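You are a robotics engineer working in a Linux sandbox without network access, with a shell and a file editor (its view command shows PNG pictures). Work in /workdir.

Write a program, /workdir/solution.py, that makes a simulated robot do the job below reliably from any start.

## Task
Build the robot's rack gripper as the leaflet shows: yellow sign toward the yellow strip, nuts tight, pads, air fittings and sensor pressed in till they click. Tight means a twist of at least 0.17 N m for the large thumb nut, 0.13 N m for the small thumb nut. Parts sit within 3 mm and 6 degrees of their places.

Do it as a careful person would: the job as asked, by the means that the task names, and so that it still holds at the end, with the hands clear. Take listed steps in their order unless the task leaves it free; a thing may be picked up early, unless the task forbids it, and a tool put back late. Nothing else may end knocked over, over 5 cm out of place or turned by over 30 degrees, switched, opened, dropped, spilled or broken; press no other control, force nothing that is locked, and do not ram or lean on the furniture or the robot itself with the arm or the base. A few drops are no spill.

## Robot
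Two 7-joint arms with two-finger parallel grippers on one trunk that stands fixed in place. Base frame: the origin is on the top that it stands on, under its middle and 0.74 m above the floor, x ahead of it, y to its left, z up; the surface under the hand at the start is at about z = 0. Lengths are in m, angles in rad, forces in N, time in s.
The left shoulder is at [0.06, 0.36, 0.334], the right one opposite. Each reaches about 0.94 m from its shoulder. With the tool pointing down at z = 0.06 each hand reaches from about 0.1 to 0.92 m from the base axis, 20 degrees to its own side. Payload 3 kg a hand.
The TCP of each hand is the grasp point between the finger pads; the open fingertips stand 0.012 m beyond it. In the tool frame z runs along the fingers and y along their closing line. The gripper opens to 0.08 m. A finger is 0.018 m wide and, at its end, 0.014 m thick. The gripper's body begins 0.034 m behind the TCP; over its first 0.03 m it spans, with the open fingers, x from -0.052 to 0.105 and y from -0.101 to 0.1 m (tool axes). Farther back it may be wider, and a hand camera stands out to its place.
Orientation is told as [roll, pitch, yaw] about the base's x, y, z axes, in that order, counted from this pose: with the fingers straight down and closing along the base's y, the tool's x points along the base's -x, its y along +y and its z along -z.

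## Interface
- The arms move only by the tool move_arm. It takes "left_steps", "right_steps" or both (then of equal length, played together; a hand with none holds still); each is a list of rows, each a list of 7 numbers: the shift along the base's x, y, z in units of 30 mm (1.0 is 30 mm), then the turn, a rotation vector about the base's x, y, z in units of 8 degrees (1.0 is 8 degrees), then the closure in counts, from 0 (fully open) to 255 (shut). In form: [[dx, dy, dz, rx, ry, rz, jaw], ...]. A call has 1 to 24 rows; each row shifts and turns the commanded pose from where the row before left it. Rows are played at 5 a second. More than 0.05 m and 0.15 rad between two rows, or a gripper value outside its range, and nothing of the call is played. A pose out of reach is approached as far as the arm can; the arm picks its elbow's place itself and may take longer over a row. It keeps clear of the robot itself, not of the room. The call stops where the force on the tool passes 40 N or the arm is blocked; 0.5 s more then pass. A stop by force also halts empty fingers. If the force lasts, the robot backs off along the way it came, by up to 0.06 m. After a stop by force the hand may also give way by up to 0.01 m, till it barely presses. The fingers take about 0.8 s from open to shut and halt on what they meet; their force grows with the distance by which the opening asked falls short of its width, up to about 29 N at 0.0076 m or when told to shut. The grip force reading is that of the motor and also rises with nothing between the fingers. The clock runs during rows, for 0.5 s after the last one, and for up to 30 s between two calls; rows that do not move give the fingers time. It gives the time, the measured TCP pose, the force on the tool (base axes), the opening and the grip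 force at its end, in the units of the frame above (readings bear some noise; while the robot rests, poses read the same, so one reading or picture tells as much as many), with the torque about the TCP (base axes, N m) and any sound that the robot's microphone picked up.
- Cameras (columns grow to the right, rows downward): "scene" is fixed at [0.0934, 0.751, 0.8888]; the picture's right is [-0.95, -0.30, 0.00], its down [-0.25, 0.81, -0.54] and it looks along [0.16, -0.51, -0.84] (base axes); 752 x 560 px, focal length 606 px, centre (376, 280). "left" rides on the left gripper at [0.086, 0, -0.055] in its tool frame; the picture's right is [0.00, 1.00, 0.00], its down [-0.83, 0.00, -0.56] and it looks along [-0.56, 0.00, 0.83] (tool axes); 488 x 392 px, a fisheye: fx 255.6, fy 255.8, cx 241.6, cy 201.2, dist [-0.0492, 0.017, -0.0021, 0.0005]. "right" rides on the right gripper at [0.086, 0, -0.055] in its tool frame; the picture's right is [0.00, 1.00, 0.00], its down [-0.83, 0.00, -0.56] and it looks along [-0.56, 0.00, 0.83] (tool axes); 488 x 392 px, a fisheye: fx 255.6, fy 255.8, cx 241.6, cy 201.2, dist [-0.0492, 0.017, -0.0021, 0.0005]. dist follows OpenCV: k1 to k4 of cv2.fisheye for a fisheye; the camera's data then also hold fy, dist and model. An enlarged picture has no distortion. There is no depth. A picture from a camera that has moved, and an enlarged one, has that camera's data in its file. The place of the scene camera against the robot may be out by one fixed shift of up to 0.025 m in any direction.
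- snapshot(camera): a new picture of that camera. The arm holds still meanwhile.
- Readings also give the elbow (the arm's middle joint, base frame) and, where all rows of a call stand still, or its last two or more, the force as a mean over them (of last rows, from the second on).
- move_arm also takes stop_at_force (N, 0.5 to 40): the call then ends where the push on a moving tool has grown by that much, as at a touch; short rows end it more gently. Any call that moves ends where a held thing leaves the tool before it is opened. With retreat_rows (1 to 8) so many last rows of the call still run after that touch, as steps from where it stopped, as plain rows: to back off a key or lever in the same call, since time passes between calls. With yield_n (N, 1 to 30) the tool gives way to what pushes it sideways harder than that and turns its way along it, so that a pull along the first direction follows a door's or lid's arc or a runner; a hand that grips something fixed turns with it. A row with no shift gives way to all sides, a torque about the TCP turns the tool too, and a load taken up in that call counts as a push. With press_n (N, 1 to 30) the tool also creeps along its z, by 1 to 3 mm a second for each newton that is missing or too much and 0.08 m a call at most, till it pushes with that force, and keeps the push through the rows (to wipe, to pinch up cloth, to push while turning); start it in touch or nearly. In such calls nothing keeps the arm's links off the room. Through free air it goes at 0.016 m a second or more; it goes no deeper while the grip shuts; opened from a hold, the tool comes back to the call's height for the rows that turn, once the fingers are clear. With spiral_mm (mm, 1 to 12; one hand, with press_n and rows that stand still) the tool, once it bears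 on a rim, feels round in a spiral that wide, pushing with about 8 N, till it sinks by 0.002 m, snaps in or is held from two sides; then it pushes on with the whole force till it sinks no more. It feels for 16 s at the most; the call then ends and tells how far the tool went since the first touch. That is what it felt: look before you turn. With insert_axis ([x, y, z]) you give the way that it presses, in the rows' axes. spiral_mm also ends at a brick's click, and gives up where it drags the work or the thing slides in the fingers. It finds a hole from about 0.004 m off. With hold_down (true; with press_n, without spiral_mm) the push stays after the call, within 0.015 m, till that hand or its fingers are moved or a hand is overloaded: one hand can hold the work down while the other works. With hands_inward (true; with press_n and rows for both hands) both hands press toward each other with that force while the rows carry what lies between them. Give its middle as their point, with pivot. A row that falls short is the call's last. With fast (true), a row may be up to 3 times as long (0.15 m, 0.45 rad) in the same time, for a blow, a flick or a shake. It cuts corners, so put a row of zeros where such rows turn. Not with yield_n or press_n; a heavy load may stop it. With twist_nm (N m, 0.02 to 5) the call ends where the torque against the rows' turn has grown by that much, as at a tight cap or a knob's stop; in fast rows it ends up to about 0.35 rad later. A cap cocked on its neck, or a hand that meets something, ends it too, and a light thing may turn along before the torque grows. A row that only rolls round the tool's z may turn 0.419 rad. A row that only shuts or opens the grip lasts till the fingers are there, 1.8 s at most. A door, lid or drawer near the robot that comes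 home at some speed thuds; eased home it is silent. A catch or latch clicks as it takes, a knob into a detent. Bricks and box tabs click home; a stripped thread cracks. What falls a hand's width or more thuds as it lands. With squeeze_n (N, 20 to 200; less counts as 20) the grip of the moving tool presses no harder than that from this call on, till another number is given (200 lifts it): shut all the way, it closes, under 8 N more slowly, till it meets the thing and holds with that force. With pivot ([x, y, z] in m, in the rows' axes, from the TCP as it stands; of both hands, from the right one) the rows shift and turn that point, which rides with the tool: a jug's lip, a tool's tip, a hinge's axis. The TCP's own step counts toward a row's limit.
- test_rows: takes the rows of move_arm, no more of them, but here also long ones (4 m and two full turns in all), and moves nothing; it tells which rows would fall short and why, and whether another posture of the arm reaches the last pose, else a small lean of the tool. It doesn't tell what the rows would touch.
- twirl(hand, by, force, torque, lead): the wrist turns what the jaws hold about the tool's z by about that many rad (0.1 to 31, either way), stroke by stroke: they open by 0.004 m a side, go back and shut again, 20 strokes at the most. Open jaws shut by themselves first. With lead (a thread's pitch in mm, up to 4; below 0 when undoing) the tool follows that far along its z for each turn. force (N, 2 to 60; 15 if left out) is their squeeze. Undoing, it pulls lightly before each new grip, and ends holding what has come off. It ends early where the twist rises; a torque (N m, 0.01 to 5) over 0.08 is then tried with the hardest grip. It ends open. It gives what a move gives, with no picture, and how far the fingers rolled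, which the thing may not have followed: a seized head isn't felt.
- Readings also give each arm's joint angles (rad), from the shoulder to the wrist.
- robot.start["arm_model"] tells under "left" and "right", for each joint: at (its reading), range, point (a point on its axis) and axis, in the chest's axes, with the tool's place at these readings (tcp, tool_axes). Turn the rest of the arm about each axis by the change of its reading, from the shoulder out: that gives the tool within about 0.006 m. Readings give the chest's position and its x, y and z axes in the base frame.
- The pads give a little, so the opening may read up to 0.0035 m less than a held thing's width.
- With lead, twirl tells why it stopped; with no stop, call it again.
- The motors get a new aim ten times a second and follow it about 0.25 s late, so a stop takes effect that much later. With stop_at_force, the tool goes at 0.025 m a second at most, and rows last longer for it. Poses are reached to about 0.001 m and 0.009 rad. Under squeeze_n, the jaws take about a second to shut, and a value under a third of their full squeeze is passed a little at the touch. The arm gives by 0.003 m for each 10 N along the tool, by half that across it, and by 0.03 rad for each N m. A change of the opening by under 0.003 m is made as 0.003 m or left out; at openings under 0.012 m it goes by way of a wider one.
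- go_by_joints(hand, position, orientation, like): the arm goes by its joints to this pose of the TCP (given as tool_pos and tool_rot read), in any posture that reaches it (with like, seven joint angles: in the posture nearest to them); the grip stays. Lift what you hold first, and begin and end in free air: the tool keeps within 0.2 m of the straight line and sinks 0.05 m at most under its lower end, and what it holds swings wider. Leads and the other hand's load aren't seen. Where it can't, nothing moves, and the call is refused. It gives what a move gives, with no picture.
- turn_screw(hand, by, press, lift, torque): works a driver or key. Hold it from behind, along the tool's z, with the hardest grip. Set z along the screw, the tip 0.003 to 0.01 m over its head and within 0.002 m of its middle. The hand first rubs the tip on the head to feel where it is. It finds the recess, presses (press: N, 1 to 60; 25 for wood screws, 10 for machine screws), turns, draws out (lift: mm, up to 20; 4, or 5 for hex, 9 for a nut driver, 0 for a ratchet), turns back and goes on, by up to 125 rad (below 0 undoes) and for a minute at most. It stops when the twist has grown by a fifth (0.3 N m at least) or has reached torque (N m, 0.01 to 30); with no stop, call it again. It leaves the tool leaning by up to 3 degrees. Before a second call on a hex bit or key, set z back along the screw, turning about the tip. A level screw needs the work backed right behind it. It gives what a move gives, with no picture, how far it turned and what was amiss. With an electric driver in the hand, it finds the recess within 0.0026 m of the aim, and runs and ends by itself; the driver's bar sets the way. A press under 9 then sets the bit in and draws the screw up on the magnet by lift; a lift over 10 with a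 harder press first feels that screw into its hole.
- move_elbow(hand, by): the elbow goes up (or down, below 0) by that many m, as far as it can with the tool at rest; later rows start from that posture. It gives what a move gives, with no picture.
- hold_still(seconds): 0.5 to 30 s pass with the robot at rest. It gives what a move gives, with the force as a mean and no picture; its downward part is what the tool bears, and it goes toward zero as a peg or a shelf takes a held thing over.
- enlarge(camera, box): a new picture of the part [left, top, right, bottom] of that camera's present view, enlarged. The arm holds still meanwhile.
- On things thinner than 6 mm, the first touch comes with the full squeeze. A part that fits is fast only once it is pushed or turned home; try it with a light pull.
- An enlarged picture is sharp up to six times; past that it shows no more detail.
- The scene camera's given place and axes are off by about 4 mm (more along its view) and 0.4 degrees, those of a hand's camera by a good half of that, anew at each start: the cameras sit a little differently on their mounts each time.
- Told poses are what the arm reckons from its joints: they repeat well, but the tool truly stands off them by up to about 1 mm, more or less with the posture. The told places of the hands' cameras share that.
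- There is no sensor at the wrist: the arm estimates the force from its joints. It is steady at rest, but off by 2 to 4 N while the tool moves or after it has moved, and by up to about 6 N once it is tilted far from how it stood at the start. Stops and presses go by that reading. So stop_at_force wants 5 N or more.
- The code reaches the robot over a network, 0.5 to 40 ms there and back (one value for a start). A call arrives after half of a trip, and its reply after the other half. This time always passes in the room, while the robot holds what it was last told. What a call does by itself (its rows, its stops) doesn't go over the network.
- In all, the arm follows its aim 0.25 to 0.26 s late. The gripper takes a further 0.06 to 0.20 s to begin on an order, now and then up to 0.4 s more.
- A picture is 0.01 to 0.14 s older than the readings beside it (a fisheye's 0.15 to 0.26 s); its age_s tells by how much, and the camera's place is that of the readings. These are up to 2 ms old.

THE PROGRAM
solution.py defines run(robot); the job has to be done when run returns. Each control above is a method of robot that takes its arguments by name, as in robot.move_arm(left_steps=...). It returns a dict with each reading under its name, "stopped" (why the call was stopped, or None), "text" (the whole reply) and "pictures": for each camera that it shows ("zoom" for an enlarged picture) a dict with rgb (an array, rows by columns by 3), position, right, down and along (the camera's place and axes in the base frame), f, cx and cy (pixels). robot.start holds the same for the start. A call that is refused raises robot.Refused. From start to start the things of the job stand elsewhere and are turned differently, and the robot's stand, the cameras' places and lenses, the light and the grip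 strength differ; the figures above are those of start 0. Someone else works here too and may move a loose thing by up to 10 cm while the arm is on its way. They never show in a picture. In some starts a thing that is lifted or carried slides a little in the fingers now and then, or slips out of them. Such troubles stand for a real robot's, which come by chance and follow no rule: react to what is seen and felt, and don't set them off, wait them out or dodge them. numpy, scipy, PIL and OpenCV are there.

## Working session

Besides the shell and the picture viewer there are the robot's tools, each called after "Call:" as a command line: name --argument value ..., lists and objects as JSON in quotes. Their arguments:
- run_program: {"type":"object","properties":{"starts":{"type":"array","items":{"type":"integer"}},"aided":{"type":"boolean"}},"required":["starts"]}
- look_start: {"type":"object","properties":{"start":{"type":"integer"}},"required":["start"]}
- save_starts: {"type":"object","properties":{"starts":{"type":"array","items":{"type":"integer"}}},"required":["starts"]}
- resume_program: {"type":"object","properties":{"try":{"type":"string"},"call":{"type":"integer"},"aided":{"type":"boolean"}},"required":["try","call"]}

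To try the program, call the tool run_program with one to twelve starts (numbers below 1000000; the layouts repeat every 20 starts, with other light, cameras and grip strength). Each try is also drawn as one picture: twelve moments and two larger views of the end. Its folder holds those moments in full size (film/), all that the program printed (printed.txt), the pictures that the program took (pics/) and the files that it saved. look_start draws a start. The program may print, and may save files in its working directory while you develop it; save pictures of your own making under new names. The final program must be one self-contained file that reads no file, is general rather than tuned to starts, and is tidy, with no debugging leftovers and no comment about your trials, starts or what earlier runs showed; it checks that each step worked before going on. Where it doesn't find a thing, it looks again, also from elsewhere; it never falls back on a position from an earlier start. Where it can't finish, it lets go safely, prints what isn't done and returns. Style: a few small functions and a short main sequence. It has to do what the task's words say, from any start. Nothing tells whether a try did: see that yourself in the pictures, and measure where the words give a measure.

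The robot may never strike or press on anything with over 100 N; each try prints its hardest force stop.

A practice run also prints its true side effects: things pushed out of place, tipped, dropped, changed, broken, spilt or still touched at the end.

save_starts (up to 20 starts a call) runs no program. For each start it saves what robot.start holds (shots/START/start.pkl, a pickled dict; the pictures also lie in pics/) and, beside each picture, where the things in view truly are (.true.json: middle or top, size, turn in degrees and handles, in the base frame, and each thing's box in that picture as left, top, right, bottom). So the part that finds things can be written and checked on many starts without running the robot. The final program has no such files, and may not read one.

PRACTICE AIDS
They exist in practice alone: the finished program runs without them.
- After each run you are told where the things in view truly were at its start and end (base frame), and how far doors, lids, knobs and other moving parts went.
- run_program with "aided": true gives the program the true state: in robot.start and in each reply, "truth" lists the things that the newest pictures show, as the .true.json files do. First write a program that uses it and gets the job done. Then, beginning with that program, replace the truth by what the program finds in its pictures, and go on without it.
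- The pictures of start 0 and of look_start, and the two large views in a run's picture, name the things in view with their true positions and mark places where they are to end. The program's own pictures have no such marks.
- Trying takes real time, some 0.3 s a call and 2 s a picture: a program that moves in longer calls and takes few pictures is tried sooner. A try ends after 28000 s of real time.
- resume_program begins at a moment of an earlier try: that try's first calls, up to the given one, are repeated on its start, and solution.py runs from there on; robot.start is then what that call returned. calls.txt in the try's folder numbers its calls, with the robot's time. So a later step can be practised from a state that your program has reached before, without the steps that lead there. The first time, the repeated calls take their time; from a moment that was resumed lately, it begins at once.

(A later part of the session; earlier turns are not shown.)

```bash
cd /workdir && cat src/k_skills.py src/l_job.py
```

```text
# ---------------------------------------------------------------- taking a part and putting it somewhere

SLIPS = [np.zeros(6)] + [side * np.array(slip) for side in SIDES
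                         for slip in ((3 * MM, 0, 0, 0, 0, 0), (0, 0, 3 * MM, 0, 0, 0), (0, 0, 0, 0, 0.25, 0))]


def span_for(thing):
    return min(0.2, max(0.07, 3 * thing.shape.radius))


def hover(bench, arm, tool, least=30 * MM, over=0.0):
    """The pose straight over another at which the hand and its load are well clear of everything and of a height."""
    points = carry(tool, arm.outline())
    return shifted(tool, Z * max(least, 10 * MM - min(bench.relief().room(points, 7), points[:, 2].min() - over)))


def lift(bench, arm, least=30 * MM):
    arm.move(hover(bench, arm, arm.tool, least), step=12 * MM)


def measure(bench, view, thing, reach, doubt, start=None):
    """Where a view shows a thing to be, and how well it bears that out."""
    view = view.behind([other for other in bench.things if other is not thing and other.kind.name in KINDS
                        and not (other.fitted and thing is bench.work)])
    at = fit(thing.shape, thing.at, [view], reach, doubt, start=start)
    return at, share_borne_out(thing.shape, at, view)


def check_place(bench, arm, thing, doubt, reach=3 * MM, sinks=(0,)):
    """Looks whether a thing is where it should be, or lower by one of these depths, and notes its exact pose."""
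    view = arm.picture(thing.middle, span_for(thing))
    fits = [measure(bench, view, thing, reach, doubt, shifted(thing.at, -Z * sink)) for sink in sinks]
    at, share = max(fits, key=lambda fit: fit[1])
    if share < 0.42:
        raise Missing(thing)
    thing.at = at
    return view


def check_way_round(view, thing):
    """Looks whether a thing doesn't rather lie the other way round; if so, notes that."""
    poses = thing.at @ thing.kind.doubles
    scores = [evidence(thing.shape, at, view) @ (-0.45, 1) for at in poses]
    if scores[-1] > scores[0] + 9 * MM:
        thing.at = poses[-1]
        raise Trouble(f"the {thing.kind.name} lies the other way round")


def check_hold(bench, arm, view=None):
    """Notes how the held part sits between the fingers; since it was first seen there it may have slid or swung."""
    thing, first = arm.held, arm.first_hold is None
    view = view or arm.picture(carry(arm.tool @ arm.hold, thing.shape.middle), span_for(thing))
    axes = np.kron(np.eye(2), view.tool[:3, :3])
    latest, thing.at = view.tool @ arm.hold, view.tool @ (arm.hold if first else arm.first_hold)
    spread = axes @ np.diag([MM if first else 0.4 * MM, 0.5 * MM, 0.8 * MM, 0.03, 0.1, 0.03]) ** 2 @ axes.T
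    spread[2, 2] += (0 if first else 1.5 * MM) ** 2
    fits = [measure(bench, view, thing, 2 * MM, np.linalg.inv(spread), nudged(latest, axes @ slip, view.tool[:3, 3]))
            for slip in SLIPS]
    thing.at, share = fits[np.argmax([share + 0.05 * (number == 0) for number, (_, share) in enumerate(fits)])]
    if share < 0.45:
        raise Trouble(f"the {thing.kind.name} doesn't sit in the hand as it should")
    arm.hold = inverse(view.tool) @ thing.at
    arm.first_hold = arm.hold if first else arm.first_hold


def check_work(bench, view, reach):
    """Notes where the work now stands, as the arm that took this view reckons places."""
    at, share = measure(bench, view, bench.work, reach, (reach / 2, reach / 2, reach / 4, 0.001, 0.001, 3 * reach))
    if share < 0.4:
        raise Missing(bench.plate)
    bench.place_work(at)


def lower(arm, goal, step=1.5 * MM):
    """Goes gently down to a pose or till something bears the load; gives the height that is left."""
    for _ in range(2):
        if (arm.tool - goal)[2, 3] > 1.2 * MM:
            arm.move(shifted(goal, -2 * MM * Z), step=step, stop_at_force=9)
    return (arm.tool - goal)[2, 3]


def come_down(arm, tool, thing):
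    """Lowers the open hand round a thing."""
    for step in (4 * MM, 2 * MM):
        stopped = arm.move(tool, step=step, stop_at_force=12)["stopped"]
        if (arm.tool - tool)[2, 3] < (2 if stopped else 4) * MM:
            return arm.settle(tool, tolerance=0.7 * MM, tries=2)
    arm.shun(tool)
    raise Missing(thing, "can't be reached as it lies")


def shut_on(arm, thing, width, slack=2 * MM):
    opening = arm.gap
    arm.grip(0)
    if not max(width - slack - 2 * MM, 2 * MM) < arm.gap < width + slack:
        arm.grip(opening)
        raise Missing(thing)


def take(bench, move):
    arm, thing = move.arm, move.thing
    bench.use(arm)
    arm.grip(move.opening)
    bench.travel(arm, hover(bench, arm, thing.at @ move.grip, over=thing.top), SAFE_HEIGHT, [thing.at @ move.grip])
    rise, reach = (0.7 * MM, 3 * MM) if thing.kind.small else (2 * MM, 6 * MM)
    check_way_round(check_place(bench, arm, thing, (2 * MM, 2 * MM, rise, 0.03, 0.03, 0.05), reach), thing)
    come_down(arm, thing.at @ move.grip, thing)
    shut_on(arm, thing, move.width, move.width / 2 if move.rough else 2 * MM)
    seen = inverse(arm.tool) @ thing.at
    arm.held, arm.origin = thing, arm.tool
    arm.hold, arm.first_hold = shifted(seen, -Y * (seen @ move.grip)[1, 3]), None
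    arm.move(shifted(arm.tool, 5 * MM * Z))
    if arm.read("force")[2] < -12:
        arm.move(arm.origin)
        let_go(bench, arm)
        raise Missing(thing, "is stuck")
    lift(bench, arm, 25 * MM)


def let_go(bench, arm):
    """Opens the hand as far as there is room, and lifts it off."""
    opening = tightness(bench.relief(), arm.tool, arm.gap + MM)[1]
    arm.release()
    arm.grip(opening or max(arm.gap + 7 * MM, 13 * MM))
    lift(bench, arm)


def set_down(bench, move):
    """Lays the held part down. After a rough grip it may hang anyhow: then it is carried higher, and sought afterwards."""
    arm, tool, doubt = move.arm, move.goal @ inverse(move.arm.hold), move.rough * move.thing.shape.radius / 2
    bench.travel(arm, hover(bench, arm, tool, 25 * MM + doubt), move.rough * 0.18, [tool])
    if not move.rough:
        check_hold(bench, arm)
    tool = move.goal @ inverse(arm.hold)
    arm.move(shifted(tool, (8 * MM + doubt) * Z), step=12 * MM)
    lower(arm, tool)
    let_go(bench, arm)
    move.thing.at = toppled(move.thing.kind, move.goal)
    if move.rough:
        inspect(bench, move.thing.middle, move.thing.kind)


def put_back(bench, arm):
    """Lays what the hand holds where it was taken from."""
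    lift(bench, arm)
    bench.travel(arm, hover(bench, arm, arm.origin), then=[arm.origin])
    arm.move(shifted(arm.origin, 10 * MM * Z), step=4 * MM, stop_at_force=12)
    lower(arm, arm.origin)
    let_go(bench, arm)


def line_up(bench, arm, base, place, rise):
    """Brings the held part just over its place on the base, by eye; gives the tool pose at which it is home."""
    def home():
        return base.at @ place @ inverse(arm.hold)

    thing = arm.held
    above = hover(bench, arm, shifted(home(), Z * rise), 15 * MM, bench.work.top)
    bench.travel(arm, above, then=[home()])
    check_work(bench, arm.picture(bench.plate.middle, 0.24), 6 * MM)
    for clearance in (8 * MM, 2 * MM, 2 * MM):
        before = home()
        if arm.move(shifted(before, Z * (rise + clearance)), step=4 * MM, stop_at_force=15)["stopped"]:
            raise Blocked(f"something is in the way of the {thing.kind.name}")
        view = arm.picture(carry(base.at @ place, Z * (rise + thing.shape.middle[2] / 2)), span_for(thing) + 0.02)
        check_hold(bench, arm, view)
        check_work(bench, view, 2 * MM)
        if base is not bench.plate:
            base.at = levelled(measure(bench, view, base, MM, (0.5 * MM,) * 3 + (0.001, 0.001, 0.01))[0], base.at[2, 3])
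        if not bench.relief().admits(shifted(home(), MM * Z), arm.gap, 0):
            raise Trouble(f"there is no room for the hand as the {thing.kind.name} now sits in it")
        if clearance < 3 * MM and norm(carry(before, arm.hold[:3, 3]) - carry(home(), arm.hold[:3, 3])) < 0.7 * MM:
            break
    arm.settle(shifted(home(), Z * (rise + MM)), arm.hold[:3, 3])
    return home()


# ---------------------------------------------------------------- fitting the parts

PECKS = np.vstack([0 * X, circle(1.5, 0, sides=6)[[3, 0, 2, 5, 4, 1]] * MM, 0 * X])
NUT_SINKS = np.arange(-2, 8, 1.5) * MM
THREAD, STROKE_STEP = 6 * 2 * np.pi, 5 * DEG


def slide_on(arm, goal):
    """Lowers the held part into or over its seat as far as it goes by itself. If it is stopped short, tries it again
    at places close by, and at last feels for the way."""
    start = arm.tool
    for aside in PECKS @ turn(Z * heading(start[:, 0])).T:
        arm.settle(shifted(start, aside), tolerance=0.5 * MM, tries=2)
        if lower(arm, shifted(goal, aside)) < 2.2 * MM:
            return True
    arm.stay(3, press_n=8, spiral_mm=4, insert_axis=[0, 0, -1])
    aside = (arm.tool - goal)[:3, 3] * (1, 1, 0)
    return norm(aside) < 4 * MM and lower(arm, shifted(goal, aside)) < 2.2 * MM


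def press_home(arm, home):
    """Pushes straight down, harder and harder, till there is a click; without one, tries the part by a light pull."""
    for force in (28, 35):
        if arm.clicks == 0:
            arm.move(shifted(arm.tool, -16 * MM * Z), step=MM, stop_at_force=force - max(0.0, arm.read("force")[2]))
    if arm.clicks == 0:
        arm.move(shifted(arm.tool, 12 * MM * Z), step=MM, stop_at_force=10 + max(0.0, arm.read("force")[2]))
    return arm.clicks > 0 or (arm.tool - home)[2, 3] < 2 * MM and arm.read("force")[2] < -3


def put_on(bench, arm, base, place):
    """Sets the held part on its seat, and presses it in if it is a push fit."""
    kind, arm.clicks = arm.held.kind, 0
    rise, proud = WAYS[kind.shape]
    for _ in range(3):
        home = line_up(bench, arm, base, place, rise)
        if slide_on(arm, shifted(home, Z * proud)) and (kind.shape not in PUSH_FITS or press_home(arm, home)) or arm.clicks:
            return let_go(bench, arm)
        arm.move(shifted(arm.tool, Z * (home[2, 3] + rise + 6 * MM - arm.tool[2, 3])), step=6 * MM)
    arm.shun(home)
    raise Trouble(f"the {kind.name} doesn't go onto its seat")


def stroke_arc(bench, nut, top, width):
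    """The arm, and its poses over the widest clockwise stroke round a nut for which there is room."""
    relief, options = bench.relief(nut), []
    for arm, height in product(bench.arms, (1, 2.5, 4)):
        yaws = arm.middle_yaw(nut.middle) + np.arange(28, -29, -1) * STROKE_STEP
        poses = [pose((*nut.at[:2, 3], top + height * MM), lean(yaw)) for yaw in yaws]
        costs = np.array([arm.strain(at) if relief.admits(at, width + 5 * MM) else np.inf for at in poses])
        costs += height / 20 + 0.2 * (arm is not bench.busy)
        options += [(costs[first:last].max() + 12 / (last - first), arm, poses[first:last])
                    for last in range(len(yaws) + 1) for first in range(max(0, last - 31), last - 4)]
    return min(options, key=lambda option: option[0])


def stroke(arm, nut, poses, width):
    """Grips a nut at the start of an arc and turns it to the end; gives the twist that the fingers then let go of."""
    start, end = (heading(at[:, 0]) for at in (poses[0], poses[-1]))
    arm.play(arm.roll(wrap(start - heading(arm.tool[:, 0]))))
    shut_on(arm, nut, width)
    arm.play(arm.roll(wrap(end - start)))
    twist = arm.read("wrist_torque")[2]
    arm.grip(width + 5 * MM)
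    return twist - arm.read("wrist_torque")[2]


def reach_for_nut(bench, nut, top, width):
    """Sets an open hand round a nut; gives the arm and the poses of its stroke."""
    for _ in range(8):
        cost, arm, poses = stroke_arc(bench, nut, top, width)
        if cost < np.inf and bench.reaches(arm, poses[0], poses[-1]):
            arm.grip(width + 5 * MM)
            bench.travel(arm, hover(bench, arm, poses[0], 20 * MM), then=poses[::3])
            check_place(bench, arm, nut, (MM, MM, 4 * MM, 0.03, 0.03, 0.01), 2 * MM, NUT_SINKS)
            come_down(arm, shifted(poses[0], (nut.at - poses[0])[:3, 3] * (1, 1, 0)), nut)
            return arm, poses
    raise Trouble(f"there is no room to turn the {nut.kind.name}")


def tighten(bench, nut, base, place):
    """Turns a nut down till several strokes have ended with ample twist and it is at its seat. The fingers slip round
    a tight nut, with a twist that depends on where they stop among its corners: so the last strokes differ in length."""
    width, height = np.ptp(nut.shape.corners, axis=0)[1:]
    arm, poses = reach_for_nut(bench, nut, (base.at @ place)[2, 3] + height, width)
    strokes, firm = round(THREAD / (STROKE_STEP * (len(poses) - 1))), 0
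    for _ in range(strokes):
        stroke(arm, nut, poses, width)
    for cut in np.resize(np.arange(min(9, len(poses) - 2)), 2 * strokes):
        firm += stroke(arm, nut, poses[:len(poses) - cut], width) > TIGHT[nut.shape] + 0.03
        if firm == 4:
            break
    lift(bench, arm)
    check_work(bench, arm.picture(bench.plate.middle, 0.24), 6 * MM)
    nut.at = shifted(base.at @ place, Z * WAYS[nut.shape][1])
    check_place(bench, arm, nut, (MM, MM, 4 * MM, 0.003, 0.003, 0.01), 2 * MM, NUT_SINKS)
    if firm < 4 or (nut.at - base.at @ place)[2, 3] > 2.5 * MM:
        raise Trouble(f"the {nut.kind.name} isn't tight")


def fetch(bench, kind, seat):
    """Gets a part of this kind into a hand, by a grip that can bring it to the seat."""
    for regrips in range(6):
        move = next_move(bench, kind, seat, regrips < 3)
        take(bench, move)
        if not move.rough:
            check_hold(bench, move.arm)
        if norm((move.goal - seat)[:3, 3]) < MM:
            return move
        set_down(bench, move)
    raise Trouble(f"the {kind.name} can't be brought into a handy stance")


def is_seated(part, seat):
    """Whether a part lies on its seat; a nut may still stand high on its stud."""
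    proud = np.clip((part.at - seat)[2, 3], 0, WAYS[part.shape][1] + MM) * (part.shape in NUTS)
    return apart(part.kind, part.at, shifted(seat, Z * proud)) < 2.5 * MM


def mount(bench, kind, base, place):
    """Takes a part to its place on a base; gives the part once a click or a picture shows that it is there."""
    move = fetch(bench, kind, base.at @ place)
    arm, part = move.arm, move.thing
    put_on(bench, arm, base, place @ kind.twins[norm((base.at @ place @ kind.twins - move.goal)[:, :3, 0]).argmin()])
    part.at = shifted(base.at @ place, Z * WAYS[kind.shape][1] * (kind.shape in NUTS))
    if kind.shape not in PUSH_FITS:
        check_place(bench, arm, part, (MM, MM, 3 * MM if kind.small else 0.5 * MM, 0.01, 0.01, 0.03))
        if not is_seated(part, base.at @ place):
            raise Missing(part)
    return part


def free_hands(bench):
    """Lays down what the hands hold and lifts them clear; gives the things that were in them."""
    things = [arm.held for arm in bench.arms if arm.held]
    for arm in bench.arms:
        if arm.held and arm.gap > 2 * MM:
            put_back(bench, arm)
        arm.release()
        lift(bench, arm, 0)
        arm.grip(OPEN / 2)
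    return things


def recover(bench, trouble):
    """Frees the hands, and finds again whatever has gone astray."""
    strays = free_hands(bench) + ([trouble.thing] if isinstance(trouble, Missing) else [])
    for thing in strays:
        if thing is not bench.plate:
            bench.forget([thing])
            inspect(bench, thing.middle, thing.kind)
    if bench.plate in strays or bench.lacks() or isinstance(trouble, Blocked):
        survey(bench, np.append(np.random.default_rng().uniform(-0.03, 0.03, 2), 0))


def persist(bench, step, *arguments):
    """Does a step, and after each mishap sets things right and tries it again."""
    mishap = None
    for _ in range(8):
        try:
            if mishap:
                recover(bench, mishap)
            return step(bench, *arguments)
        except Trouble as trouble:
            print(f"Mishap: {trouble}.")
            mishap = trouble
    raise mishap


def fasten(bench, kind, base, place):
    """Makes a part of this kind a part of the work."""
    seated = [part for part in bench.loose(kind) if kind.shape not in PUSH_FITS and is_seated(part, base.at @ place)]
    part = seated[0] if seated else mount(bench, kind, base, place)
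    if kind.shape in NUTS:
        tighten(bench, part, base, place)
    seat = base.at @ place
    part.at = seat if len(kind.twins) == ROUND else levelled(part.at, seat[2, 3])
    bench.add_to_work(part)
    return part


def build(bench):
    """The leaflet's steps. A part's place on its base is given in mm."""
    def install(name, base, x, y, z, yaw=0.0):
        return persist(bench, fasten, KINDS[name], base, flat(x * MM, y * MM, z * MM, yaw))

    for name, colour in (("red air fitting", "red"), ("green air fitting", "green"), ("rack sensor", "orange")):
        install(name, bench.plate, *SOCKETS[colour], 25.5)
    install("adapter plate", bench.plate, 0, 0, 24.3)
    body = install("gripper body", bench.plate, 0, 0, 32.3)
    for side in SIDES:
        install("large thumb nut", bench.plate, 58 * side, 0, 38.3)
    fingers = [install("gripper finger", body, 0, 35 * side, 40, (1 - side) * 90 * DEG) for side in SIDES]
    for side in SIDES:
        install("small thumb nut", body, 0, 20 * side, 48)
    for finger in fingers:
        install("finger pad", finger, 0, 20, 30)


def withdraw(bench):
    free_hands(bench)
    for arm in bench.arms:
        bench.park(arm)


def run(robot):
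    bench = Bench(robot)
    try:
        persist(bench, survey)
        build(bench)
        print("The rack gripper is built.")
    except Trouble as trouble:
        left = [kind.name for kind in KINDS.values() if kind.clamps and len(bench.fitted(kind)) < kind.count]
        print(f"The rack gripper isn't finished, as {trouble}. Still to be fitted: {', '.join(left)}.")
    try:
        withdraw(bench)
    except Trouble as trouble:
        print(f"The hands aren't parked, as {trouble}.")
```

```bash
cd /workdir && cat dev/trace.py dev/drop.py dev/plan.py dev/ctx.sh dev/tv.sh; cat dev/runlib.py; cat dev/g0b.py
```

```text
import sys, pickle, json, resource, time, os
T0 = time.time()
np.set_printoptions(precision=1, suppress=True, linewidth=220)
TRACE = open("trace.txt", "w", buffering=1)
def tr(*a): print(*a, file=TRACE)
def fmt(T):
    y, t = yaw_and_tilt(T); return f"{T[:3,3]*1000} y{y/DEG:.0f} t{(t[:2]/DEG).round().astype(int)}"
def show(at): return f"{at[:3,3]*1000} rpy {Rotation.from_matrix(at[:3,:3]).as_euler('xyz',degrees=True)}"
def _stack():
    f, names = sys._getframe(2), []
    while f and f.f_code.co_name != "run":
        if f.f_code.co_name not in ("play", "call", "<genexpr>", "<listcomp>", "<lambda>", "_call", "_test"): names.append(f.f_code.co_name)
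        f = f.f_back
    return ">".join(names[:4][::-1])
NCALL = [0]
def _wrap():
    call = Arm.call
    def _call(self, control, **kw):
        NCALL[0] += 1
        try: r = call(self, control, **kw)
        except Trouble as e: tr(NCALL[0], _stack(), control, "REFUSED", e, kw); raise
        opt = {k: v for k, v in kw.items() if not k.endswith("_steps") and k not in ("hand", "camera", "box")}
        n = len(kw.get(self.hand + "_steps", []))
        extra = [l for l in r["text"].split("\n") if not l.startswith(("left_", "right_", "time_s", "chest", "left joints", "right joints", "stops so", "truth", "stopped"))]
        if control == "test_rows":
            if "every row is" not in r["text"]: tr(NCALL[0], _stack(), "TEST", n, r["text"][:230].replace("\n", " "))
            return r
        if control == "enlarge": tr(NCALL[0], _stack(), "PIC"); return r
        tr(NCALL[0], f"{r['time_s']:.0f}s", _stack(), self.hand[0], n or control, opt or "", fmt(self.tool), "F", np.array(self.read("force")), "Tz", self.read("wrist_torque")[2],
           f"gap {self.gap*1000:.1f}", f"q{self.joints}" if "travel" in _stack() else "", " ".join(extra)[:200], ("STOP " + r["stopped"].split(": ", 1)[-1][:70]) if r["stopped"] else "")
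        return r
    Arm.call = _call
_wrap()

def _wrap2():
    import time
    g = globals(); pics = [0]; truth = {}
    def true_of(thing, at=None):
        m = carry(thing.at if at is None else at, thing.shape.middle)
        if thing.kind.name == "work": m = carry(thing.at, PLATE.middle)
        c = [t for t in LAST.get("truth", []) if t["name"] == thing.kind.name.replace("work", "tool plate")]
        if not c: return ""
        t = min(c, key=lambda t: norm(m - t["centre"])); return f"true{(np.array(t['centre']) - m) * 1000} tilt{t.get('tilt')}"
    picture = Arm.picture
    def _picture(self, *a):
        v = picture(self, *a); pics[0] += 1; v.number = pics[0]; LAST["truth"] = self.readings.get("truth", []); return v
    Arm.picture = _picture
    measure_ = g["measure"]; drawn = {}
    def _measure(bench, view, thing, reach, doubt, start=None):
        at, share = measure_(bench, view, thing, reach, doubt, start)
        LAST.setdefault("shares", []).append(round(share, 2)); LAST["view"] = view
        return at, share
    g["measure"] = _measure
    def sketch(bench, view, things):
        im = drawn.setdefault(view.number, np.clip(view.image[:, :, ::-1] * 1.25, 0, 255).astype(np.uint8).copy())
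        for t in things:
            for p in view.project(visible_edges(t.shape, t.at, view.behind([o for o in bench.things if o is not t and not (o.fitted and t is bench.work)]))[0])[0]:
                cv2.circle(im, tuple(np.round(p * 16).astype(int)), 10, (255, 0, 255), -1, cv2.LINE_AA, 4)
        cv2.imwrite(f"v{view.number:03d}.jpg", im)
        for k in list(drawn)[:-3]: del drawn[k]
    def checker(name, which):
        f = g[name]
        def w(*a, **k):
            thing = which(*a); LAST["shares"] = []
            before = thing.at if name != "check_hold" else a[1].tool @ a[1].hold
            try: return f(*a, **k)
            finally:
                if LAST["shares"]:
                    v = LAST["view"]
                    tr(f"   {name} v{v.number} {thing.kind.name} d", (thing.middle - carry(before, thing.shape.middle)) * 1000, turn_between(before, thing.at) / DEG, "z", round(thing.at[2, 3] * 1000, 1), *LAST["shares"], true_of(thing))
                    sketch(a[0], v, [thing])
        g[name] = w
    checker("check_place", lambda b, a, t, *r: t); checker("check_hold", lambda b, a, *v: a.held); checker("check_work", lambda b, v, r: b.work)
    def logged(name, say):
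        f = g[name]
        def w(*a, **k):
            t0 = time.process_time(); r = f(*a, **k); tr(f"== {name} cpu {time.process_time() - t0:.1f}", say(r, *a)); return r
        g[name] = w
    logged("next_move", lambda m, b, *a: f"{m.thing.kind.name} {m.arm.hand} cost {m.cost:.2f} w{m.width*1000:.0f}/{m.opening*1000:.0f} pick {fmt(m.thing.at @ m.grip)} place {fmt(m.goal @ m.grip)}")
    way_ = g["check_way_round"]
    def _way(view, thing):
        tr("   way", [round(1000 * float(evidence(thing.shape, at, view) @ (-0.45, 1))) for at in thing.at @ thing.kind.doubles]); way_(view, thing)
    g["check_way_round"] = _way
    logged("stroke", lambda r, *a: f"twist {r:.2f}")
    logged("recognise", lambda r, *a: " | ".join(f"{t.kind.name} {t.middle*1000} tilt{np.arccos(t.at[2,2])/DEG:.0f} {true_of(t)}" for t in r))
    logged("stroke_arc", lambda r, *a: f"{r[0]:.1f} {r[1].hand} {fmt(r[2][0])} .. {fmt(r[2][-1])}")
    logged("survey", lambda r, b, *a: f"lacks {[k.name for k in b.lacks()]}")
    for name in ("fasten", "recover"):
        def outer(name=name, f=g[name]):
            def w(bench, *a):
                tr(f"#### {name}", a[0].name if name == "fasten" else repr(a[0]), f"rss {resource.getrusage(0).ru_maxrss >> 10} wall {time.time() - T0:.0f}")
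                if True:
                    STATES.append(dict(call=NCALL[0], step=name, things=[(t.kind.name, t.at, t.fitted, t.shape.recipe if t.kind.name == "cloth" else None) for t in bench.things], mounts=[x.mount for x in bench.arms], busy=bench.busy and bench.busy.hand))
                    pickle.dump(STATES, open("states.pkl", "wb"))
                LAST["tries"] = LAST.get("tries", 0) + (name == "recover")
                if LAST["tries"] > 6 or name == "recover" and time.time() - T0 > 4200: raise RuntimeError("dev cap")
                r = f(bench, *a)
                if name == "fasten": LAST["tries"] = 0
                return r
            g[name] = w
        outer()
LAST, STATES = {}, []
_wrap2()

DROPS, RNG = {}, np.random.default_rng()
def oracle(bench, arm, count):
    bench.use(arm); arm.unwind(); out = []
    while len(out) < count:
        centre = [(0.06, 0.36), (0.06, -0.36), (0, 0)][RNG.choice(3, p=(.42, .42, .16))]
        a, r = RNG.uniform(-1.6, 1.6), RNG.uniform(0.11, 0.27)
        goal = pose((centre[0] + r * np.cos(a), centre[1] + r * np.sin(a), RNG.uniform(0.014, 0.045)), lean(RNG.uniform(-np.pi, np.pi), RNG.uniform(-0.9, 0.9)) @ turn(X * RNG.normal() * 0.12))
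        if goal[0, 3] < 0.1 or not arm.kinematics.strain(goal) < 6 or carry(goal, HAND_POINTS)[:, 2].min() < 0.003: continue
        texts = []
        for other in (False, True):
            texts.append(arm.robot.test_rows(**{f"{arm.hand}_steps": arm.rows(arm.arc(goal, 0.16, other))})["text"][:400])
            if "every row is" in texts[-1]: break
        out.append((goal, texts))
    pickle.dump(out, open(f"oracle_{arm.hand}.pkl", "wb"))
def _drop():
    g = globals(); travel = Bench.travel
    def _travel(self, arm, goal, *a, **k):
        travel(self, arm, goal, *a, **k)
        if sys._getframe(1).f_code.co_name == "line_up" and LAST.get("drops", 0) > 0:
            LAST["drops"] -= 1; LAST["tries"] -= 1
            a, r = RNG.uniform(0, 2 * np.pi), RNG.uniform(0, 0.06)
            way = np.array([np.cos(a), np.sin(a), 0])
            arm.move(shifted(arm.tool, way * (r + 0.02) + 5 * MM * Z), step=20 * MM)
            arm.jaw = jaw_for(arm.gap + 12 * MM); thing = arm.release()
            arm.play([[*(-way * 0.4).tolist(), 0, 0, 0, arm.jaw]] * 3); arm.stay(4)
            thing.at = arm.tool @ arm.hold
            raise Missing(thing, "was dropped on purpose")
    Bench.travel = _travel
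    persist_ = g["persist"]
    def _persist(bench, step, *a):
        if step is not g["fasten"]: return persist_(bench, step, *a)
        kind = a[0]; LAST["drops"] = DROPS.get(kind.name, 0); LAST["tries"] = 0
        if kind.name not in DROPS and "stop" in DROPS and bench.fitted(KINDS["gripper body"]): raise Trouble("the test is over")
        for _ in range(2):
            try:
                part = persist_(bench, step, *a)
                if kind.shape in NUTS and "loose" in DROPS:
                    part.at = shifted(part.at, Z * WAYS[kind.shape][1]); bench.add_to_work(part)
                return part
            except Trouble: pass
            except RuntimeError: break
        print("FAILED", kind.name); tr("#### FAILED", kind.name); free_hands(bench)
        if time.time() - T0 > 4200 or kind.name in ("adapter plate", "gripper body", "gripper finger"): raise Trouble("test failed")
    g["persist"] = _persist
    run_, tighten_, build_ = g["run"], g["tighten"], g["build"]
    g["tighten"] = lambda *a: None if "loose" in DROPS else tighten_(*a)
    def _run(robot):
        LAST["start"] = which(robot); DROPS.update(PLAN[LAST["start"]]); run_(robot)
    g["run"] = _run
    def _build(bench):
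        if "oracle" in DROPS: oracle(bench, bench.arms[DROPS["oracle"]], 1100)
        build_(bench)
    g["build"] = _build
_drop()
SM = {"large thumb nut": 2, "gripper finger": 2, "small thumb nut": 2, "finger pad": 2, "loose": 1}
PLAN = {15: {"adapter plate": 4, "gripper body": 4, "stop": 1, "oracle": 0}, 16: {"adapter plate": 4, "gripper body": 4, "stop": 1, "oracle": 1},
        17: SM, 18: SM, 19: {"rack sensor": 1, "adapter plate": 1, "gripper finger": 1}}
ctx () 
{ 
    grep -v -E "PIC$" runs/$1/trace.txt | grep -m$5 -B$3 -A$4 -E "$2" | sed -E "s/ +/ /g; s/\[ /[/g; s/ \]/]/g; s/w>//; s/'//g; s/stop_at_force/saf/; s/the force on the tool changed by as much.*/touch/; s/^([0-9]+ [0-9]+s) [a-z_>]*>([a-z_]+>[a-z_]+) /\1 \2 /" | cut -c1-${6:-175};
    echo ======
}
#!/bin/sh
# tv.sh run from-regex to-regex [width]
sed -n "/$2/,/$3/p" /workdir/runs/$1/trace.txt | grep -v -E "PIC$|TEST" | sed -E "s/ +/ /g; s/\[ /[/g; s/ \]/]/g; s/w>//; s/'//g; s/stop_at_force/saf/; s/the force on the tool changed by as much.*/touch/; s/^([0-9]+ [0-9]+s) [a-z_>]*>([a-z_]+>[a-z_]+) /\1 \2 /" | cut -c1-${4:-170}
_n=__name__; __name__='x'; exec(open('/workdir/dev/p1.py').read()); __name__=_n
import re
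class Run:
    def __init__(s,name):
        s.d='/workdir/runs/'+name; s.S=pickle.load(open(s.d+'/states.pkl','rb')); s.files=sorted(glob.glob(s.d+'/pics/*zoom.png'),key=lambda f:int(os.path.basename(f).split('_')[0]))
        s.pics=[]; gap={'l':.08,'r':.08}; hand='r'
        for l in open(s.d+'/trace.txt'):
            m=re.match(r'\d+ \d+s \S+ ([lr]) .* gap ([-\d.]+)',l)
            if m: hand=m[1]; gap[hand]=float(m[2])/1000
            if l.rstrip().endswith('PIC'): s.pics.append((hand,gap[hand],int(l.split()[0])))
    def state(s,call): return ([x for x in s.S if x['call']<=call] or s.S[:1])[-1]
    def view(s,k):
        f=s.files[k-1]; p=json.load(open(f[:-4]+'.json')); p['rgb']=cv2.imread(f)[:,:,::-1].copy(); h,g,c=s.pics[k-1]
        return View(p,s.state(c)['mounts'][h=='r'],g)
    def bench(s,i,n):
        b=Bench(Fake(n)); st=s.S[i]
        for name,at,f,rec in st['things']:
            t=Thing(KINDS.get(name) or (WALL if name=='wall' else Kind(name,Shape(*rec,spacing=10))),at); t.fitted=f; b.things.append(t)
            if name=='tool plate': b.things.remove(b.plate); b.plate=t
        b.add_to_work(b.plate)
        for a,m in zip(b.arms,st['mounts']): a.mount=m
        b.busy=b.arms[st['busy']=='right']; return b
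exec(open('/workdir/dev/runlib.py').read())
r=Run('027_start0'); b=r.bench(len(r.S)-1,0); kind=KINDS['adapter plate']; th=b.loose(kind)[0]; th.at=pickle.load(open('/tmp/at0.pkl','rb'))
seat=b.plate.at@flat(0,0,.0243)
t0=time.time(); g=rough_grips(th); print(len(g[0]),time.time()-t0,np.sort(g[2])[:5])
t0=time.time(); print(best_moves(b,th,(seat@kind.twins)[None]), plan_regrips(b,th,seat),time.time()-t0)
for m in plan_clearing(b,[th]): print(f"{m.cost:.2f}",m.rough,m.thing.kind.name,m.arm.hand,fmt(m.thing.at@m.grip),fmt(m.goal@m.grip),m.width,m.opening,round(time.time()-t0))
r=Run('027_start14'); b=r.bench(len(r.S)-1,14); kind=KINDS['small thumb nut']; th=b.loose(kind)[0]
for k in range(6):
  t0=time.time()
  ms=plan_clearing(b,[th])
  for m in ms: print(f"{m.cost:.2f}",m.rough,m.thing.kind.name,m.arm.hand,fmt(m.thing.at@m.grip),fmt(m.goal@m.grip),round(m.width,4),m.opening,round(time.time()-t0))
  m=min(ms,key=cost_of); m.arm.shun(m.thing.at@m.grip)
```

```bash
cd /workdir && for s in 15 16 17 18 19; do echo "== $s"; cut -c1-150 runs/028_start$s/printed.txt | uniq -c | head -40; wc -l runs/028_start$s/trace.txt; done
```

```text
== 15
      1 Mishap: the green air fitting slipped out of the hand.
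      3 Mishap: the adapter plate was dropped on purpose.
      1 Mishap: the adapter plate slipped out of the hand.
      1 Mishap: the adapter plate was dropped on purpose.
      1 Mishap: the gripper body was dropped on purpose.
      8 Mishap: the gripper body isn't where it should be.
      1 FAILED gripper body
      1 The rack gripper isn't finished, as test failed. Still to be fitted: gripper body, large thumb nut, small thumb nut, gripper finger, finger pad.
790 runs/028_start15/trace.txt
== 16
      4 Mishap: the adapter plate was dropped on purpose.
      1 Mishap: the adapter plate slipped out of the hand.
      1 Mishap: the adapter plate can't be brought into a handy stance.
      2 Mishap: the adapter plate slipped out of the hand.
      1 Mishap: the adapter plate isn't where it should be.
      1 Mishap: the gripper body was dropped on purpose.
      1 Mishap: go_by_joints was refused: it found no way there; nothing moved.
      7 Mishap: the gripper body isn't where it should be.
      1 FAILED gripper body
      1 The rack gripper isn't finished, as test failed. Still to be fitted: gripper body, large thumb nut, small thumb nut, gripper finger, finger pad.
1148 runs/028_start16/trace.txt
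== 17
      4 Mishap: the large thumb nut was dropped on purpose.
      4 Mishap: the gripper finger was dropped on purpose.
      2 Mishap: the small thumb nut was dropped on purpose.
      1 Mishap: the small thumb nut slipped out of the hand.
      2 Mishap: the small thumb nut was dropped on purpose.
      2 Mishap: the finger pad was dropped on purpose.
      1 Mishap: the finger pad slipped out of the hand.
      1 Mishap: the finger pad was dropped on purpose.
      1 FAILED finger pad
      1 The rack gripper isn't finished, as test failed. Still to be fitted: finger pad.
1786 runs/028_start17/trace.txt
== 18
      3 Mishap: the large thumb nut was dropped on purpose.
      1 Mishap: the large thumb nut isn't where it should be.
      1 Mishap: the large thumb nut was dropped on purpose.
      2 Mishap: the gripper finger was dropped on purpose.
      5 Mishap: the gripper finger isn't where it should be.
      1 FAILED gripper finger
      1 The rack gripper isn't finished, as test failed. Still to be fitted: small thumb nut, gripper finger, finger pad.
1559 runs/028_start18/trace.txt
== 19
      1 Mishap: go_by_joints was refused: it found no way there; nothing moved.
      1 Mishap: the rack sensor was dropped on purpose.
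      1 Mishap: the adapter plate was dropped on purpose.
      1 Mishap: the adapter plate doesn't sit in the hand as it should.
      1 Mishap: the adapter plate slipped out of the hand.
      6 Mishap: the adapter plate can't be brought into a handy stance.
      1 FAILED adapter plate
      1 The rack gripper isn't finished, as test failed. Still to be fitted: adapter plate, gripper body, large thumb nut, small thumb nut, gripper finger, fi
1518 runs/028_start19/trace.txt
```

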